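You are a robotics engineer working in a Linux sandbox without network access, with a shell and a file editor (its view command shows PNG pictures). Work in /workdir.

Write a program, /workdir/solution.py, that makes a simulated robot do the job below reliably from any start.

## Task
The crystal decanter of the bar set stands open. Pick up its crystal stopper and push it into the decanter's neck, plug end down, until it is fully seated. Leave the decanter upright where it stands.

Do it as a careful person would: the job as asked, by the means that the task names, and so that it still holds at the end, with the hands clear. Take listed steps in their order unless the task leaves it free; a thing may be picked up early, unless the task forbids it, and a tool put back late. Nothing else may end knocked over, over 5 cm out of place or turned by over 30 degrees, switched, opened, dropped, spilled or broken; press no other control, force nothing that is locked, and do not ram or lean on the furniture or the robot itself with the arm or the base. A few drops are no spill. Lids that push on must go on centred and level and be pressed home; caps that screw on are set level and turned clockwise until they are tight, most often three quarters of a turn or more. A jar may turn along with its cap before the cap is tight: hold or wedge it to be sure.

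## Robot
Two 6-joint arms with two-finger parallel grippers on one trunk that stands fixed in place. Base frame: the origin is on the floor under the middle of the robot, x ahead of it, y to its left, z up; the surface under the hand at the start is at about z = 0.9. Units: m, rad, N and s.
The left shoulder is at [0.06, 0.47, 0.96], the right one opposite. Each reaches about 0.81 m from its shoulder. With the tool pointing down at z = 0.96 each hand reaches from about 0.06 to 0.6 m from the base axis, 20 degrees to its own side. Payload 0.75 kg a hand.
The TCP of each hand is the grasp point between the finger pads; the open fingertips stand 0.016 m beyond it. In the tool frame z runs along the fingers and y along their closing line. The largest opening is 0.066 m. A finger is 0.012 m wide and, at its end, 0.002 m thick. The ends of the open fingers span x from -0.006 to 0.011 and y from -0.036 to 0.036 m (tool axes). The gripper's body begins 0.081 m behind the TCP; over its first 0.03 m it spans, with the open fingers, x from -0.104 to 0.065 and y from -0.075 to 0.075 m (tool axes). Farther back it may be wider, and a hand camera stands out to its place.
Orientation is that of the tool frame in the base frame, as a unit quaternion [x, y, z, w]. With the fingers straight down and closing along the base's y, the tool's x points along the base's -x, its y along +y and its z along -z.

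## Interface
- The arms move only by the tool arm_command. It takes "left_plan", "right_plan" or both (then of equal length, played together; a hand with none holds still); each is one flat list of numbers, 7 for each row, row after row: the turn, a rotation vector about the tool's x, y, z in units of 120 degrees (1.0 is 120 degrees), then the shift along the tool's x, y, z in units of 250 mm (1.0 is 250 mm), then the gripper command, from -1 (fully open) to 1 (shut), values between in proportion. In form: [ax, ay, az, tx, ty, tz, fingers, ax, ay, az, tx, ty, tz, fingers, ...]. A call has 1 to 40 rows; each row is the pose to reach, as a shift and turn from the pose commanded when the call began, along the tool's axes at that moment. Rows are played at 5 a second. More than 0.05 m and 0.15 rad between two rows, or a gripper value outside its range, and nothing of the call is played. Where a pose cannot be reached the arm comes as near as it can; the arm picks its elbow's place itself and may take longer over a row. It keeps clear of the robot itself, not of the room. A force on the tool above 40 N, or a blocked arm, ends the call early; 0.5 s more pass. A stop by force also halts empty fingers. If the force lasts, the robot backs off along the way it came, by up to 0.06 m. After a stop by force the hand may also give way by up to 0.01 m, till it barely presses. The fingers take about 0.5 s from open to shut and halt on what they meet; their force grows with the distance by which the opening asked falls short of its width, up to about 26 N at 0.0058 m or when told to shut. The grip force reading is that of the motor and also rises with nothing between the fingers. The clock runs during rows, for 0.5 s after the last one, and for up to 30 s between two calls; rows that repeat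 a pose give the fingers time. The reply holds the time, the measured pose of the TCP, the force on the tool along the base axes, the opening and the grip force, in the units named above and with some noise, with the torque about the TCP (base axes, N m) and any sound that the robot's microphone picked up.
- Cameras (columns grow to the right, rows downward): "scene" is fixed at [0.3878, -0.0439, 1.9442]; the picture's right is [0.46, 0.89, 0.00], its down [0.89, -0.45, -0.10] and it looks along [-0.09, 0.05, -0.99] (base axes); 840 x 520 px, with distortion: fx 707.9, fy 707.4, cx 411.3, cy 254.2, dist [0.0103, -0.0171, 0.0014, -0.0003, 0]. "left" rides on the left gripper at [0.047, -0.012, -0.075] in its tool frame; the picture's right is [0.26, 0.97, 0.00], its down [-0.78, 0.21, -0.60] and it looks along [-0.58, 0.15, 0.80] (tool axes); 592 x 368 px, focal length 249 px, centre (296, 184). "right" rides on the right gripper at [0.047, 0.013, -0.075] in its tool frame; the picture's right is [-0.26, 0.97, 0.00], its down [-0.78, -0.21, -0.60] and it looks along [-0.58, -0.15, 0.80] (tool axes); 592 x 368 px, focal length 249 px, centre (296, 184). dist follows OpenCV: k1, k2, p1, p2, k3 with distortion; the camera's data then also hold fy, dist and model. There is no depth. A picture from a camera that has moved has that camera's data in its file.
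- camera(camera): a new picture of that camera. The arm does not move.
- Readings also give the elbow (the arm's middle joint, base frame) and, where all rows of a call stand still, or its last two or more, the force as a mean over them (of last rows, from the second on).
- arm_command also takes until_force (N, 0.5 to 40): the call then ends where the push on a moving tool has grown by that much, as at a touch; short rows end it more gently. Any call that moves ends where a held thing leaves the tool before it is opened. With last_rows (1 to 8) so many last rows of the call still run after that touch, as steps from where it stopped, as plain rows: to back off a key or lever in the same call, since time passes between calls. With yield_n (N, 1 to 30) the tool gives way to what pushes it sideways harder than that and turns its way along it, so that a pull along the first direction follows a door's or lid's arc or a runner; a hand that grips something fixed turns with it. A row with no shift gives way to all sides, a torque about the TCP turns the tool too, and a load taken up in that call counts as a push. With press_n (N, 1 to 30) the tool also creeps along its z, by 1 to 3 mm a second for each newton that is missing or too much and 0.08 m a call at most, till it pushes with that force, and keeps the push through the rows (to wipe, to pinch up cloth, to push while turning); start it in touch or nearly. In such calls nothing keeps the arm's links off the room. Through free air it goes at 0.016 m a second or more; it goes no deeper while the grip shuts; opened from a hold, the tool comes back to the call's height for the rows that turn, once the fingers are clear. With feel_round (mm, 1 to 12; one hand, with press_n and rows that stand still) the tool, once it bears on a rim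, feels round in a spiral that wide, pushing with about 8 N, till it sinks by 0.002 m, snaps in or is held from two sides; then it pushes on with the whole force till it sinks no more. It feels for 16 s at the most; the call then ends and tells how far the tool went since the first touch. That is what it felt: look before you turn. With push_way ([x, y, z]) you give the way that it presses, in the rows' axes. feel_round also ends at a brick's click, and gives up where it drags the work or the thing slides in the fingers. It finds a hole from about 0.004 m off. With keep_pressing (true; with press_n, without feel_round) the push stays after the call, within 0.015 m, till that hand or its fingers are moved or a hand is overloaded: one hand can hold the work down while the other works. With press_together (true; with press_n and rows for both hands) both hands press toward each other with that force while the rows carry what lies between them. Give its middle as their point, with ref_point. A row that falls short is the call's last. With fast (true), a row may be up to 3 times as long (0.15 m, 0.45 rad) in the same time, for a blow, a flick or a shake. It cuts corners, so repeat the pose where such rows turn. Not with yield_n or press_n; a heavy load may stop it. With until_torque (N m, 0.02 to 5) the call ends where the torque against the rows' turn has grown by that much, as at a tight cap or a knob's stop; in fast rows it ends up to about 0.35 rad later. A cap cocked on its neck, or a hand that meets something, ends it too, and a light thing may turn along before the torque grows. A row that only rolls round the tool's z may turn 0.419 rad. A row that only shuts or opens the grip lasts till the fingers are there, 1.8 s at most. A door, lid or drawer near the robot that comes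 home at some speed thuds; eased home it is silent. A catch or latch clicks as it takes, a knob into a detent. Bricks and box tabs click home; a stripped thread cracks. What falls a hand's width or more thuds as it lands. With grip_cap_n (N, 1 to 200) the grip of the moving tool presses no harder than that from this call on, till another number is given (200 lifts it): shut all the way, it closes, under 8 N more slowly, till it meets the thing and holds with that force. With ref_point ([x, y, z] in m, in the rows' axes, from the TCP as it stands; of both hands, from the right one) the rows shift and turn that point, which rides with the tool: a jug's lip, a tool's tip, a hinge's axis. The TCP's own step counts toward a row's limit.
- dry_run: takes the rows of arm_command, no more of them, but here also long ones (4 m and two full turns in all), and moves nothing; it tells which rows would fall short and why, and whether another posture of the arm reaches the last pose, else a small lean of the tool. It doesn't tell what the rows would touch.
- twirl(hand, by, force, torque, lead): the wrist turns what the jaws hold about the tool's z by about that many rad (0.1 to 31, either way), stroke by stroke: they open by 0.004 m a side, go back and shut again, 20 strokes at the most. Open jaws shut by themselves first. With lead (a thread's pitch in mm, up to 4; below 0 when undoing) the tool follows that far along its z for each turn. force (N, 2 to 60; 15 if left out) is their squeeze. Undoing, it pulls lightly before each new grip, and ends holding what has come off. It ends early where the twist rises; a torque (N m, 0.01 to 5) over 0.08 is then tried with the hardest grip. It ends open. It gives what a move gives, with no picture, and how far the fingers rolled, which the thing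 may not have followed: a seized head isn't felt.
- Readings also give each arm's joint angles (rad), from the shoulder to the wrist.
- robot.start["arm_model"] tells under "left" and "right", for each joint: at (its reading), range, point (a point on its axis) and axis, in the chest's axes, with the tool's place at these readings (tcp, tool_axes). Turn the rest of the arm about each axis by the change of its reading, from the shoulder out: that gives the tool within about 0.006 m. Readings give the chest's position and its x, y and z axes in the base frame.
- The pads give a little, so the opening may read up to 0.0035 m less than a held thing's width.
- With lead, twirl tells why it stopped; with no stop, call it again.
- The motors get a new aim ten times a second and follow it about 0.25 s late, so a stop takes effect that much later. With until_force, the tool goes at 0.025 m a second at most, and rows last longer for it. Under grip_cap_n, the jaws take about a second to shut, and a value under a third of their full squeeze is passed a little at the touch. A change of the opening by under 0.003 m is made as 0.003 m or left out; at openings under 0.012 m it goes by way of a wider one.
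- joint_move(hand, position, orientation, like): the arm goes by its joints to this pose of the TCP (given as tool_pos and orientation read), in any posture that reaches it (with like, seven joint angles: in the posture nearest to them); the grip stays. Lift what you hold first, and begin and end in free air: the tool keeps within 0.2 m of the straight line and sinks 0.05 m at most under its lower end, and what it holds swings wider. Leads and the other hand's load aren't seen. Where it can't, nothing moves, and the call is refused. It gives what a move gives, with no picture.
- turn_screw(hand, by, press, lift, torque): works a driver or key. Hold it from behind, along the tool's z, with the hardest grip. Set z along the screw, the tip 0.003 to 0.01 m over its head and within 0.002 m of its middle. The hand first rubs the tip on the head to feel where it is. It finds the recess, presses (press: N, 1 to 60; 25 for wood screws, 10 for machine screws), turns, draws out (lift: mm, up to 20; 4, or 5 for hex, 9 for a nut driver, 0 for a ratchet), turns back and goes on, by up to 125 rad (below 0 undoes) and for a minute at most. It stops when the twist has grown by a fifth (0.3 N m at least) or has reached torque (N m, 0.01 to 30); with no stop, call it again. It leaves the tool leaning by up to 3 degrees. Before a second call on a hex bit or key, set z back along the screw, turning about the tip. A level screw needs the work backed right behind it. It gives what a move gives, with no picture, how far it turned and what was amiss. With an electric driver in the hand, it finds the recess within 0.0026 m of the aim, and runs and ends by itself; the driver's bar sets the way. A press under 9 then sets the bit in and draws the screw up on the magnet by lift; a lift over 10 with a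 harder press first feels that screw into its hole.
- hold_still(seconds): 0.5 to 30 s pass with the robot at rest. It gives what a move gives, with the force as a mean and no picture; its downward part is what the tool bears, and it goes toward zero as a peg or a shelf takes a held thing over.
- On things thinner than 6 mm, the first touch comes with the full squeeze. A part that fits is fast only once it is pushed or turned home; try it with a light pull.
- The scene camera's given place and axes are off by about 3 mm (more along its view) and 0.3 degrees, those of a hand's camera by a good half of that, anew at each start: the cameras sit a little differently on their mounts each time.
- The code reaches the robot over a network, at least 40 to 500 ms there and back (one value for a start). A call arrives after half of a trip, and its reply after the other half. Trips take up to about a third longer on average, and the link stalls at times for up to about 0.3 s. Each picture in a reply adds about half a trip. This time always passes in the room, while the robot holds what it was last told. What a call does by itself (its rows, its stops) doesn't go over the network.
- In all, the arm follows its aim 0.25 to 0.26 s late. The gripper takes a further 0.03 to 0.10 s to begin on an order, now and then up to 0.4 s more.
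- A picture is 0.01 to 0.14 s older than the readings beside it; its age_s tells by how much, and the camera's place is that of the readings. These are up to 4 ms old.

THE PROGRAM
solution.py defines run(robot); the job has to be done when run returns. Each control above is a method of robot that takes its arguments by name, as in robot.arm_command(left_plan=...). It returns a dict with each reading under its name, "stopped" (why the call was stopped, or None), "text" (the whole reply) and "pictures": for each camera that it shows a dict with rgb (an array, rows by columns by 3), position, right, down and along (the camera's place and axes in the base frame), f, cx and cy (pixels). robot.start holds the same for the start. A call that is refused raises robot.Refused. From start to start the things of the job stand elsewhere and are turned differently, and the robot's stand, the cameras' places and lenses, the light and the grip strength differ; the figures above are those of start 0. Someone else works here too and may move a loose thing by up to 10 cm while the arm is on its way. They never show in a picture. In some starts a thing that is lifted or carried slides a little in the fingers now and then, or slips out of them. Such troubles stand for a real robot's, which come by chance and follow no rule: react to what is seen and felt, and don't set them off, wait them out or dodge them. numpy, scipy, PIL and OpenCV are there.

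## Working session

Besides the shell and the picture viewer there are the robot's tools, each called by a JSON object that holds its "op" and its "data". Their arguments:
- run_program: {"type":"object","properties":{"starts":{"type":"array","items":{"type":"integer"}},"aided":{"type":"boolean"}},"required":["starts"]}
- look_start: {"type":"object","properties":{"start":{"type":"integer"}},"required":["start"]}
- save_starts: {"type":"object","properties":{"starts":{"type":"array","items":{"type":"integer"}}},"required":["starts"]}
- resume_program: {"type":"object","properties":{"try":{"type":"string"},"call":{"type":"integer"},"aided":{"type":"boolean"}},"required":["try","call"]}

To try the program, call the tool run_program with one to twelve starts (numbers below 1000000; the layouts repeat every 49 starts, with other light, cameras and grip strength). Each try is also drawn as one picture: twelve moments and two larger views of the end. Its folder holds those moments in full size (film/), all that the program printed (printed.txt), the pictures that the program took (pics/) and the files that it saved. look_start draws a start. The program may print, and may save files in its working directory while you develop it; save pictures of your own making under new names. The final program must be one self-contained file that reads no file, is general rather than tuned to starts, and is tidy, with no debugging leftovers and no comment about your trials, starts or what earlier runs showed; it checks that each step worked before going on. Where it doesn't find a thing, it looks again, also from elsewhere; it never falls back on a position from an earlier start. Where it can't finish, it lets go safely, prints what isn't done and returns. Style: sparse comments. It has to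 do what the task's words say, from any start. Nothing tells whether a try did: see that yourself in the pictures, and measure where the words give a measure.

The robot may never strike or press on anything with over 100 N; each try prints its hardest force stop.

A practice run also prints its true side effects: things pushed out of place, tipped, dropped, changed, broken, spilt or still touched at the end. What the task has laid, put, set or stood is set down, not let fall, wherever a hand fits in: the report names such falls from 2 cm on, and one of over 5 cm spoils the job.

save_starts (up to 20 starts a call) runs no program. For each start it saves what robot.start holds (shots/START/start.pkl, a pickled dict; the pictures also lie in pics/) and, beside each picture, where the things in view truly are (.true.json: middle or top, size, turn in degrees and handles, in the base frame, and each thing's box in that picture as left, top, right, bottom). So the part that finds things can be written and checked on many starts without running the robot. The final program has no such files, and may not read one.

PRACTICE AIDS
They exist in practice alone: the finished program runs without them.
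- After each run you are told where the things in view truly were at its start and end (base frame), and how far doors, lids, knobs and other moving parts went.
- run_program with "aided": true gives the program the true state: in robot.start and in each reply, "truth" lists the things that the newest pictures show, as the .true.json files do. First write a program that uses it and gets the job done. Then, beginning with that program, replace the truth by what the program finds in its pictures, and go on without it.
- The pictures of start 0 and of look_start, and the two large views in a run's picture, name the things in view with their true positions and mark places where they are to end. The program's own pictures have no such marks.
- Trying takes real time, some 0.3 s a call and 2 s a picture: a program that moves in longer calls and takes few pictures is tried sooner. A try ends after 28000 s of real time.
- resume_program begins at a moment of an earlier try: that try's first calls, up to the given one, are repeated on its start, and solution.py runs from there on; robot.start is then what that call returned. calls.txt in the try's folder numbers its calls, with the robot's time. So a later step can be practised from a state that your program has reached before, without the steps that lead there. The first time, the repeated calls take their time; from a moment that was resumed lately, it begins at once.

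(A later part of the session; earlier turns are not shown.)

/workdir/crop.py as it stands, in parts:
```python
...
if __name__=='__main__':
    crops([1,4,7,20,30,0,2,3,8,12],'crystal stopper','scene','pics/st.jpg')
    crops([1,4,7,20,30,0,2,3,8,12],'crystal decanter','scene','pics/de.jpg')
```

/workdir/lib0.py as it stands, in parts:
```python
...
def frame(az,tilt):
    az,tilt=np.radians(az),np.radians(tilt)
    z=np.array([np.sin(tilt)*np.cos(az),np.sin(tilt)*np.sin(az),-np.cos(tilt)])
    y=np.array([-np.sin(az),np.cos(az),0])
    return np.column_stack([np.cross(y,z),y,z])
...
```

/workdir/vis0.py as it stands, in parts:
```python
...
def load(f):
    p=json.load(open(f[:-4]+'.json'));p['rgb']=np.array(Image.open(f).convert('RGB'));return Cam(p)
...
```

View /workdir/pics/a.png

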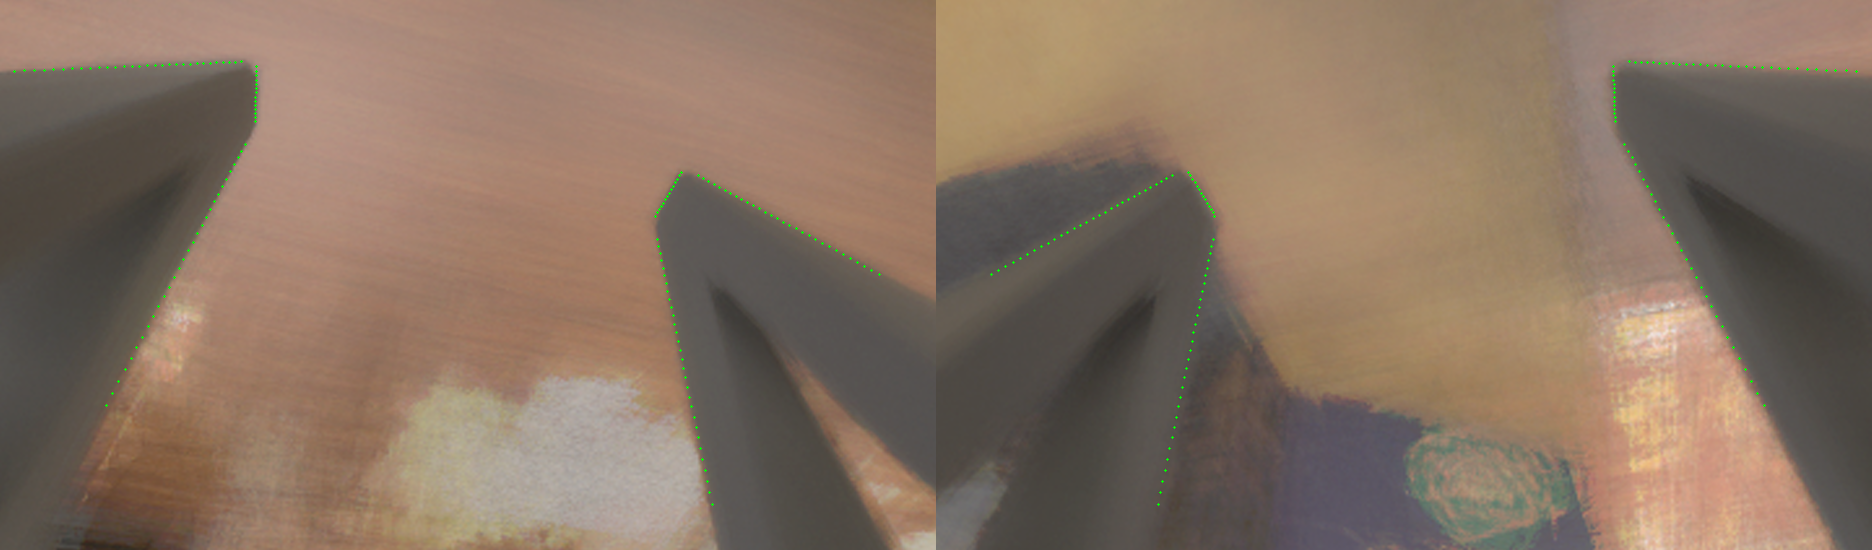

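```bash
cd /workdir; mkdir -p src; cat > src/a_geom.py <<'E'
"""Put the crystal stopper into the decanter and press it home."""
import itertools
from functools import cached_property

import cv2
import numpy as np
from scipy.optimize import least_squares
from scipy.spatial.transform import Rotation

TABLE = 0.9
UP = np.array([0.0, 0.0, 1.0])
MM = 0.001
DEG = np.pi / 180


# ---------------------------------------------------------------- geometry

def rot(vector):
    return cv2.Rodrigues(np.asarray(vector, float))[0]


def rotvec(matrix):
    return Rotation.from_matrix(matrix[:3, :3]).as_rotvec()


def pose(place=(0, 0, 0), axes=np.eye(3)):
    matrix = np.eye(4)
    matrix[:3, :3], matrix[:3, 3] = axes, place
    return matrix


def inv(matrix):
    return pose(-matrix[:3, :3].T @ matrix[:3, 3], matrix[:3, :3].T)


def apply(matrix, points):
    return np.asarray(points) @ matrix[:3, :3].T + matrix[:3, 3]


def shifted(matrix, by):
    return pose(by) @ matrix


def twist(step, centre):
    """The motion that turns by step[3:] about centre and shifts by step[:3]."""
    turn = rot(step[3:])
    return pose(centre - turn @ centre + step[:3], turn)


def standing(x, y, yaw, z=TABLE):
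    return pose((x, y, z), rot(UP * yaw))


def yaw_of(matrix):
    return np.arctan2(matrix[1, 0] - matrix[0, 1], matrix[0, 0] + matrix[1, 1])


def lean_of(matrix):
    return np.arccos(np.clip(matrix[2, 2], -1, 1))


def norm(vectors):
    return np.linalg.norm(vectors, axis=-1)


def circle(z, radius):
    angles = np.arange(24) * np.pi / 12
    return np.c_[radius * np.cos(angles), radius * np.sin(angles), np.full(24, z)] * MM


def square(z, half, chamfer):
    corner = np.array([[half, half - chamfer, z], [half - chamfer, half, z]]) * MM
    return np.vstack([corner @ rot(UP * k * np.pi / 2).T for k in range(4)])


# Convex parts, with the origin in the middle of the foot.
STOPPER = [
    np.vstack([circle(0, 12.5), circle(1.8, 13.3), circle(24, 13.8)]),
    np.vstack([circle(24, 13.8), circle(31.5, 18.3)]),
    np.vstack([square(31.5, 20.3, 2), square(41, 30.5, 4.7), square(56.3, 30.5, 4.7), square(63.5, 23.6, 3.6)]),
]
DECANTER = [
    np.vstack([square(0, 42, 4), square(3, 44, 4), square(148, 44, 4), square(150.4, 41.6, 3), circle(164, 22.7)]),
    np.vstack([circle(164, 22.7), circle(170.7, 18.1)]),
    np.vstack([circle(170.7, 18.1), circle(177, 18.1)]),
    np.vstack([circle(177, 18.1), circle(182.2, 27.3), circle(187.2, 28.3), circle(189, 23.8)]),
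]
HEAD = 0.0487
STOPPER_TOP = 0.0635
PLUG = 0.024
LIP = 0.189
# The outline of an open finger as the hand's camera sees it, in the tool frame.
FINGER = np.array([[11.6, 54.3, -10], [8.5, 33.6, 17.5], [-2.4, 33.5, 18.6], [-18.4, 37.7, -30]]) * MM
E
cat > src/b_vision.py <<'E'


# ---------------------------------------------------------------- vision

def sample(image, pixels, outside=cv2.BORDER_REPLICATE):
    pixels = pixels.astype(np.float32)
    return cv2.remap(image, pixels[..., 0], pixels[..., 1], cv2.INTER_LINEAR, borderMode=outside)


def blur(image, sigma):
    return cv2.GaussianBlur(image, (0, 0), sigma)


class View:
    """A picture free of distortion, and the pose of its camera."""

    def __init__(self, picture):
        self.rgb = np.ascontiguousarray(picture["rgb"])
        self.focal = np.array([picture["f"], picture.get("fy", picture["f"])])
        self.centre = np.array([picture["cx"], picture["cy"]]) - 0.5
        if np.any(picture.get("dist", 0)):
            lens = np.diag([*self.focal, 1.0])
            lens[:2, 2] = self.centre
            maps = cv2.initUndistortRectifyMap(lens, np.asarray(picture["dist"], float), None, lens,
                                               self.rgb.shape[1::-1], cv2.CV_32FC1)
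            self.rgb = cv2.remap(self.rgb, *maps, cv2.INTER_CUBIC, borderMode=cv2.BORDER_REPLICATE)
        axes = np.column_stack([picture["right"], picture["down"], picture["along"]])
        self.read_pose = pose(picture["position"], Rotation.from_matrix(axes).as_matrix())
        self.pose = self.read_pose
        self.clear = np.zeros(self.rgb.shape[:2], np.float32)
        self.clear[3:-3, 3:-3] = 1

    def project(self, points):
        local = (np.asarray(points) - self.pose[:3, 3]) @ self.pose[:3, :3]
        return local[..., :2] / np.maximum(local[..., 2:], MM) * self.focal + self.centre

    def shows(self, pixels):
        return sample(self.clear, np.atleast_2d(pixels)[None], cv2.BORDER_CONSTANT)[0] > 0.5

    @cached_property
    def tones(self):
        """Brightness and two colour contrasts, on a log scale."""
        red, green, blue = cv2.split(np.log(self.rgb.astype(np.float32) + 12))
        return blur(cv2.merge([(red + green + blue) / 3, 2.5 * (red - blue), 2.5 * green - 1.25 * (red + blue)]), 0.6)

    @cached_property
    def wood(self):
        red, green, blue = cv2.split(blur(self.rgb.astype(np.float32), 1) + 2)
        brown = (red > 1.18 * green) & (red < 2.2 * green) & (green > blue) & (green < 2.3 * blue)
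        return (brown & (red > 25) & (red < 215)).astype(np.float32)


def contrast(first, second):
    step = np.sqrt(np.square(first - second).sum(-1))
    return step / (step + 0.35)


def border_evidence(inner, outer, farther, farthest):
    """High at an edge that has calm ground outside it."""
    return contrast(inner, outer) - 0.5 * contrast(outer, farther) - 0.2 * contrast(farther, farthest)


def outline(shape, view, place, step=2.0):
    """Points along the silhouette, in the world, and their outward normals in the picture."""
    hulls = []
    for part in shape:
        corners = apply(place, part)
        pixels = view.project(corners)
        order = cv2.convexHull(pixels.astype(np.float32), returnPoints=False)[:, 0]
        after = np.roll(order, -1)
        sides = pixels[after] - pixels[order]
        lengths = norm(sides) + 1e-9
        hulls.append((corners[order], corners[after], pixels[order], lengths, sides[:, ::-1] * [1, -1] / lengths[:, None]))
    points, normals = [], []
    for own in hulls:
        starts, ends, _, lengths, outward = own
        run = np.r_[0, np.cumsum(lengths)]
        marks = np.arange(step / 2, run[-1], max(step, run[-1] / 600))
        side = np.searchsorted(run, marks) - 1
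        along = starts[side] + (ends - starts)[side] * ((marks - run[side]) / lengths[side])[:, None]
        beside = view.project(along) + 0.7 * outward[side]
        free = np.ones(len(marks), bool)
        for other in hulls:
            if other is not own:
                free &= (beside @ other[4].T - (other[2] * other[4]).sum(1)).max(1) > 0
        points.append(along[free])
        normals.append(outward[side][free])
    return np.vstack(points), np.vstack(normals)


class Edges:
    """The evidence across an outline in some views, and how each degree of freedom moves that outline."""
    STEP = 0.5

    def __init__(self, trace, views, place, freedom, centre, reach):
        self.offsets = np.arange(-reach, reach + self.STEP, self.STEP)
        line = np.arange(-reach - 1, reach + 5 + self.STEP, self.STEP)
        profiles, slopes, self.total = [], [], 0
        for view in views:
            points, normals = trace(view, place)
            self.total += len(points)
            pixels = view.project(points)
            seen = view.shows(pixels)
            if seen.sum() < 3:
                continue
            points, normals, pixels = points[seen], normals[seen], pixels[seen]
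            tones = sample(view.tones, pixels[:, None] + normals[:, None] * line[:, None])
            count = len(self.offsets)
            profiles.append(border_evidence(*(tones[:, k:k + count] for k in (0, 4, 8, 12))))
            moved = points + 0.01 * (freedom[:, None, :3] + np.cross(freedom[:, None, 3:], points - centre))
            slopes.append(100 * ((view.project(moved) - pixels) * normals).sum(-1).T)
        self.profiles = np.vstack(profiles or [np.zeros((1, len(self.offsets)), np.float32)])
        self.slopes = np.vstack(slopes or [np.zeros((1, len(freedom)))])

    def scores(self, steps, slack=0):
        profiles = cv2.dilate(self.profiles, np.ones((1, 2 * slack + 1)))
        index = np.rint((steps @ self.slopes.T - self.offsets[0]) / self.STEP).astype(int)
        return profiles[np.arange(len(profiles)), index.clip(0, len(self.offsets) - 1)].mean(-1)

    def climb(self, step, spent, widths):
        """Mean shift to the nearest peak, against a prior of which spent is used up already."""
        weights = np.maximum(self.profiles, 0) ** 2
        for width in widths:
            near = weights * np.exp(-0.5 * ((self.offsets - (self.slopes @ step)[:, None]) / width) ** 2)
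            mass = near.sum(1) + 1e-9
            trust = mass / (mass + 0.1 * width) / width ** 2 * 0.15
            system = self.slopes.T * trust
            step = np.linalg.solve(system @ self.slopes + np.eye(len(step)),
                                   system @ (near @ self.offsets / mass) - spent)
        return step


def fit(trace, views, place, freedom, centre):
    """Move place by the rows of freedom (twists about centre, one sigma each) till the outline meets the edges."""
    freedom = np.asarray(freedom, float)
    spent = np.zeros(len(freedom))
    draws = np.random.default_rng(0).normal(size=(3000, len(freedom)))
    widest = np.percentile(norm(Edges(trace, views, place, freedom, centre, 1).slopes), 80)
    for spread in (1, 0.3, 0):
        reach = int(np.clip(3 * widest * spread, 6, 70))
        edges = Edges(trace, views, twist(spent @ freedom, centre) @ place, freedom, centre, reach)
        steps = np.zeros((1, len(freedom)))
        if spread:
            tries = draws * spread
            merit = edges.scores(tries, slack=max(1, reach // 8)) - 0.004 * np.square(tries + spent).sum(1)
            steps = np.vstack([steps, tries[np.argsort(-merit)[:6]]])
        widths = np.geomspace(max(1.5, reach / 10), 0.8, 14)
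        steps = np.array([edges.climb(step, spent, widths) for step in steps])
        merit = edges.scores(steps) - 0.002 * np.square(steps + spent).sum(1)
        spent = spent + steps[merit.argmax()]
    score = edges.scores(steps)[0] * min(1, 2 * len(edges.profiles) / max(edges.total, 1))
    return twist(spent @ freedom, centre) @ place, float(score)


def freedoms(x=0, y=0, z=0, roll=0, pitch=0, yaw=0, axes=np.eye(3)):
    """Independent spreads in millimetres and degrees, along and about the given axes."""
    spreads = np.array([x * MM, y * MM, z * MM, roll * DEG, pitch * DEG, yaw * DEG])
    return (np.diag(spreads) @ np.kron(np.eye(2), axes.T))[spreads > 0]


def fit_shape(shape, views, place, freedom):
    centre = apply(place, UP * 0.75 * shape[-1][:, 2].max())
    return fit(lambda view, at: outline(shape, view, at), views, place, freedom, centre)


def finger_edges(view, tool):
    points, normals = [], []
    for side in (1, -1):
        chain = apply(tool, FINGER * [1, side, 1])
        for start, end, count in zip(chain, chain[1:], (30, 16, 30)):
            points.append(start + (end - start) * np.linspace(0.1, 0.9, count)[:, None])
            run = view.project(end) - view.project(start)
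            normals.append(np.tile(side * run[::-1] * [-1, 1] / norm(run), (count, 1)))
    return np.vstack(points), np.vstack(normals)
E
cat > dev.py <<'E'
import glob,pickle,json,time
from PIL import Image
for _f in sorted(glob.glob('/workdir/src/[a-y]_*.py')): exec(compile(open(_f).read(),_f,'exec'))
np.set_printoptions(precision=2,suppress=True,linewidth=200)
STARTS=sorted(int(p.split('/')[-2]) for p in glob.glob('/workdir/shots/*/start.pkl'))
def start(s): return pickle.load(open(f'/workdir/shots/{s}/start.pkl','rb'))
def truth(s):
    o={}
    for s2 in (s,):
        for c in ('left','right','scene'):
            for t in json.load(open(f'/workdir/shots/{s2}/pics/000_{c}.true.json'))['things']: o[t['name']]=t
    if 'crystal stopper' not in o: o['crystal stopper']=dict(centre=[.48,.15,.932],yaw=-90)
    return o
def loadpic(f):
    p=json.load(open(f[:-4]+'.json'));p['rgb']=np.array(Image.open(f).convert('RGB'));return p
def draw(v,pts,box=None,S=3,size=130,gamma=.75):
    uv=v.project(pts);m=(uv.min(0)+uv.max(0))/2 if box is None else box
    M=np.array([[S,0,S*(size/2-m[0])],[0,S,S*(size/2-m[1])]])
    im=cv2.warpAffine(((v.rgb/255)**gamma*255).astype(np.uint8),M,(int(size*S),int(size*S)),flags=cv2.INTER_CUBIC)
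    for p,ok in zip(uv@M[:,:2].T+M[:,2],v.shows(uv)): cv2.circle(im,(int(round(p[0])),int(round(p[1]))),1,(0,255,0) if ok else (255,0,255),-1)
    return im
def tile(ims,cols):
    ims=list(ims)
    while len(ims)%cols: ims.append(np.zeros_like(ims[0]))
    return np.vstack([np.hstack(ims[i:i+cols]) for i in range(0,len(ims),cols)])
def label(im,t):
    cv2.putText(im,t,(3,14),0,.45,(255,255,0),1,cv2.LINE_AA);return im
def save(im,f='/workdir/pics/a.jpg'): Image.fromarray(im).save(f,quality=90)
E
cat > t1.py <<'E'
from dev import *
ims=[]
for s in STARTS:
    d=start(s);T=truth(s);v=View(d['pictures']['scene']);o=[];t0=time.time()
    for name,shape in (('crystal stopper',STOPPER),('crystal decanter',DECANTER)):
        t=T[name];P=standing(*t['centre'][:2],t['yaw']*DEG)
        Q,sc=fit_shape(shape,[v],P,freedoms(6,6,yaw=4))
        o+=[(Q-P)[:2,3]*1000,round(yaw_of(inv(P)@Q)/DEG,1),round(sc,2)]
    for h in ('left','right'):
        v=View(d['pictures'][h]);tool=pose(d[h+'_tool_pos'],Rotation.from_quat(d[h+'_orientation']).as_matrix())
        Q,sc=fit(finger_edges,[v],tool,freedoms(2,2,2),tool[:3,3]);o+=[(inv(Q)@v.pose)[:3,3]*1000,round(sc,2)]
    print(s,*o,round(time.time()-t0,2))
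E
python3 t1.py
```

```text
0 [-3.74  4.01] -0.0 0.45 [-2.48  3.53] 0.6 0.36 [ 46.33 -11.72 -75.88] 0.46 [ 46.09  15.03 -73.04] 0.35 0.11
1 [-2.24  2.21] 0.2 0.42 [-2.1   0.68] -0.4 0.33 [ 46.11 -13.15 -73.9 ] 0.44 [ 45.47  13.8  -77.54] 0.35 0.1
2 [ -1.55 -10.62] 0.1 0.41 [-0.4  -9.53] -0.3 0.37 [ 46.33 -11.7  -76.46] 0.42 [ 47.74  12.53 -74.59] 0.37 0.09
3 [-1.37 -5.04] 0.1 0.43 [-1.34 -4.64] -0.1 0.39 [ 48.43 -13.34 -76.12] 0.41 [ 46.96  14.84 -73.97] 0.26 0.09
4 [ 2.14 -5.13] -0.1 0.41 [ 5.01 -6.91] 0.3 0.33 [ 46.77 -13.37 -77.93] 0.46 [ 46.17  15.11 -75.68] 0.41 0.09
5 [-0.55 -1.64] 0.3 0.42 [ 0.22 -2.57] 1.1 0.28 [ 45.56 -11.9  -75.48] 0.47 [ 45.16  11.44 -75.54] 0.3 0.09
6 [3.06 6.7 ] 0.2 0.34 [0.88 3.43] -0.1 0.32 [ 50.29 -14.61 -73.88] 0.43 [ 46.6   13.27 -74.22] 0.33 0.09
7 [1.11 3.69] -0.6 0.42 [0.8  9.78] -0.3 0.36 [ 43.91 -10.72 -71.28] 0.41 [ 47.59  12.37 -74.52] 0.34 0.09
8 [-5.05 -0.15] 0.3 0.43 [-4.34  0.8 ] -0.5 0.32 [ 47.07 -11.6  -74.89] 0.41 [ 48.07  13.44 -76.53] 0.35 0.09
9 [-3.45  0.42] -0.1 0.4 [-3.    0.09] -0.5 0.36 [ 46.6  -11.85 -73.93] 0.38 [ 46.85  12.21 -75.35] 0.39 0.09
10 [-3.34 -1.37] 0.3 0.4 [-1.26 -2.91] 0.1 0.29 [ 46.56 -13.79 -76.78] 0.49 [ 45.58  12.53 -72.98] 0.38 0.08
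11 [-0.58 -2.43] 0.1 0.45 [-1.3  -0.68] -0.1 0.33 [ 47.16 -12.76 -76.94] 0.41 [ 44.99  11.4  -72.47] 0.3 0.08
12 [ 1.88 -1.14] 0.2 0.46 [ 1.77 -2.69] -0.0 0.33 [ 47.85 -10.82 -76.04] 0.44 [ 48.36  11.23 -77.91] 0.41 0.09
13 [0.01 9.68] 0.9 0.42 [1.3  9.77] 0.5 0.33 [ 49.47 -12.21 -78.44] 0.42 [ 48.81  12.55 -75.91] 0.32 0.08
14 [0.87 0.92] 0.2 0.43 [0.11 1.36] -0.2 0.34 [ 46.41 -10.66 -75.15] 0.4 [ 44.63  12.85 -73.98] 0.38 0.09
15 [-3.08 -5.46] 0.4 0.49 [-3.28 -5.43] 0.0 0.34 [ 45.86 -14.05 -75.95] 0.39 [ 45.75  13.14 -74.11] 0.37 0.09
16 [-6.72  1.43] -0.2 0.44 [-8.26 -0.02] -0.0 0.33 [ 47.95 -12.92 -74.4 ] 0.44 [ 45.58  12.92 -74.06] 0.35 0.09
17 [ 5.52 -0.87] -0.2 0.45 [ 3.82 -1.92] -0.5 0.32 [ 47.5  -12.46 -77.93] 0.38 [ 47.92  11.13 -76.31] 0.39 0.09
18 [-2.45  3.2 ] 0.3 0.43 [-1.41  3.37] 0.7 0.36 [ 47.19 -14.96 -72.04] 0.37 [ 47.14  12.91 -78.11] 0.32 0.08
19 [-2.75  0.33] 0.2 0.41 [-2.01 -0.51] -1.3 0.28 [ 45.3  -12.75 -76.29] 0.4 [ 45.63  12.58 -73.95] 0.34 0.09
20 [-3.06 -2.98] -0.4 0.4 [-1.75 -3.33] -0.4 0.28 [ 47.92 -12.98 -75.37] 0.44 [ 48.51  12.51 -74.27] 0.4 0.09
21 [-0.92 -1.28] 0.3 0.44 [-0.81 -2.25] -0.7 0.45 [ 48.94 -14.02 -73.14] 0.4 [ 46.72  12.53 -76.1 ] 0.28 0.09
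22 [-5.28 -2.78] 0.2 0.43 [-6.66 -4.33] -0.3 0.3 [ 46.86 -14.27 -73.15] 0.46 [ 48.86  12.01 -75.78] 0.46 0.08
23 [ 2.9  -0.56] -0.2 0.44 [ 3.75 -0.98] 0.3 0.32 [ 46.03 -12.89 -77.52] 0.45 [ 48.84  13.16 -78.03] 0.37 0.08
24 [-0.56 -1.85] 0.1 0.4 [1.48 1.93] -0.5 0.3 [ 44.24 -11.53 -74.32] 0.42 [ 49.18  12.4  -75.5 ] 0.3 0.08
25 [-5.45 -0.61] 0.6 0.13 [-0.92 -2.99] 0.6 0.3 [ 46.55 -12.91 -74.25] 0.41 [ 48.83  12.65 -76.64] 0.34 0.08
26 [4.86 0.9 ] 0.1 0.42 [ 4.15 -0.86] 0.4 0.37 [ 48.34 -12.55 -78.44] 0.46 [ 50.07  13.3  -79.12] 0.38 0.09
27 [ 2.09 -6.12] 0.4 0.44 [ 0.32 -7.24] 0.4 0.35 [ 49.98 -14.13 -77.34] 0.46 [ 46.96  11.82 -75.35] 0.36 0.08
28 [-0.2   2.36] -0.4 0.41 [-2.45  1.68] 0.4 0.32 [ 46.6  -12.76 -76.92] 0.41 [ 45.65  14.1  -74.4 ] 0.36 0.09
29 [2.9 2.7] -0.1 0.4 [1.57 2.1 ] 0.2 0.33 [ 46.69 -11.72 -76.44] 0.41 [ 46.88  13.37 -75.96] 0.38 0.09
30 [-0.5   1.36] -0.2 0.42 [0.74 2.45] 0.5 0.34 [ 45.37 -12.41 -74.1 ] 0.43 [ 47.92  11.25 -75.83] 0.31 0.1
31 [ 2.99 -1.25] 0.3 0.44 [ 3.57 -2.4 ] -0.3 0.31 [ 45.45 -12.81 -74.41] 0.43 [ 48.47  11.76 -76.41] 0.39 0.07
32 [5.8  0.83] 0.2 0.48 [3.93 0.23] -0.2 0.36 [ 46.54 -11.56 -73.53] 0.42 [ 49.16  12.9  -76.63] 0.41 0.08
33 [-4.15  0.95] 0.1 0.44 [-5.55  2.64] 0.9 0.22 [ 46.48 -13.76 -72.15] 0.46 [ 47.31  12.59 -73.21] 0.4 0.08
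34 [-0.36 -0.02] 0.0 0.42 [ 0.34 -1.98] 0.2 0.29 [ 50.14 -15.58 -76.06] 0.41 [ 49.96  13.31 -77.92] 0.36 0.08
35 [-10.26   5.56] -0.2 0.47 [-9.13  3.28] 0.2 0.27 [ 46.75 -11.01 -74.91] 0.47 [ 45.15  13.33 -74.43] 0.41 0.08
36 [-4.22  2.56] 0.7 0.4 [-2.66  1.29] 0.4 0.36 [ 48.76 -12.01 -74.96] 0.45 [ 46.09  10.19 -75.74] 0.36 0.08
37 [1.97 2.13] 0.5 0.42 [3.26 1.49] 0.1 0.35 [ 47.22 -12.08 -75.62] 0.41 [ 46.83  14.53 -72.68] 0.37 0.08
38 [ 4.41 -0.35] 0.1 0.43 [ 2.35 -1.93] 0.0 0.34 [ 47.99 -13.82 -73.4 ] 0.43 [ 46.42  12.08 -73.63] 0.44 0.08
39 [ 1.02 -7.97] 0.1 0.4 [ 1.66 -6.92] 0.0 0.3 [ 48.38 -12.33 -73.88] 0.42 [ 48.79  13.18 -75.15] 0.34 0.08
40 [2.89 2.9 ] -0.0 0.39 [2.18 2.41] -0.0 0.34 [ 47.47 -12.43 -75.8 ] 0.48 [ 46.83  12.23 -74.86] 0.31 0.09
41 [ 1.75 -6.19] 0.1 0.46 [ 1.04 -4.52] -0.0 0.34 [ 48.02 -10.46 -76.66] 0.4 [ 45.8  12.6 -75.3] 0.35 0.08
42 [ 4.23 -5.18] -0.0 0.43 [ 3.93 -4.63] 0.1 0.32 [ 47.3  -10.86 -74.62] 0.45 [ 47.3   12.1  -73.85] 0.39 0.08
43 [0.23 7.71] 0.2 0.44 [0.26 6.47] -0.2 0.33 [ 46.28 -11.04 -74.56] 0.45 [ 47.29  12.18 -74.  ] 0.44 0.07
44 [2.9  3.23] 0.0 0.46 [2.59 2.26] -0.5 0.3 [ 47.45 -14.17 -77.03] 0.47 [ 44.37  10.69 -73.69] 0.32 0.08
45 [-4.12  5.52] -0.0 0.47 [-5.58  4.67] -0.2 0.27 [ 47.27 -12.74 -75.69] 0.38 [ 47.91  15.09 -75.18] 0.35 0.08
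46 [-0.05  4.39] 0.1 0.39 [-1.63  2.94] -0.7 0.3 [ 46.4  -13.58 -74.85] 0.45 [ 45.55  12.64 -73.32] 0.36 0.09
47 [5.04 4.72] 0.1 0.48 [6.31 2.01] 0.3 0.3 [ 47.36 -11.36 -76.41] 0.48 [ 47.23  13.16 -72.74] 0.32 0.08
48 [-1.69 -4.75] -0.3 0.45 [-1.51 -4.24] 0.0 0.37 [ 45.81 -12.45 -74.15] 0.39 [ 50.05  12.1  -77.13] 0.28 0.08
49 [-2.34  0.63] 0.7 0.44 [-1.04 -1.45] 0.4 0.35 [ 46.84 -11.89 -77.98] 0.46 [ 47.7   12.83 -75.32] 0.38 0.08
50 [-1.16  0.67] 0.3 0.5 [-1.6 -0.2] 0.3 0.33 [ 47.21 -12.36 -75.48] 0.41 [ 46.8   13.08 -76.2 ] 0.38 0.08
53 [-1.14  2.62] 0.2 0.46 [0.24 1.59] -0.5 0.33 [ 45.64 -12.18 -73.33] 0.48 [ 49.31  10.49 -75.16] 0.4 0.08
56 [-1.78  3.46] 0.3 0.45 [-1.84  4.83] -1.0 0.34 [ 48.08 -13.01 -74.52] 0.42 [ 46.75  11.98 -76.08] 0.28 0.08
69 [-5.2  -3.29] -0.8 0.38 [-5.59 -3.67] 0.1 0.35 [ 48.82 -13.62 -77.55] 0.46 [ 45.53  10.14 -74.37] 0.37 0.09
74 [0.49 0.87] 2.3 0.1 [0.98 4.28] 0.1 0.35 [ 47.19 -11.5  -75.17] 0.41 [ 47.61  10.88 -75.55] 0.34 0.09
79 [-3.89 -1.56] 0.5 0.42 [-2.85 -1.98] -0.1 0.31 [ 47.36 -15.24 -77.04] 0.43 [ 47.32  11.65 -76.22] 0.35 0.08
```

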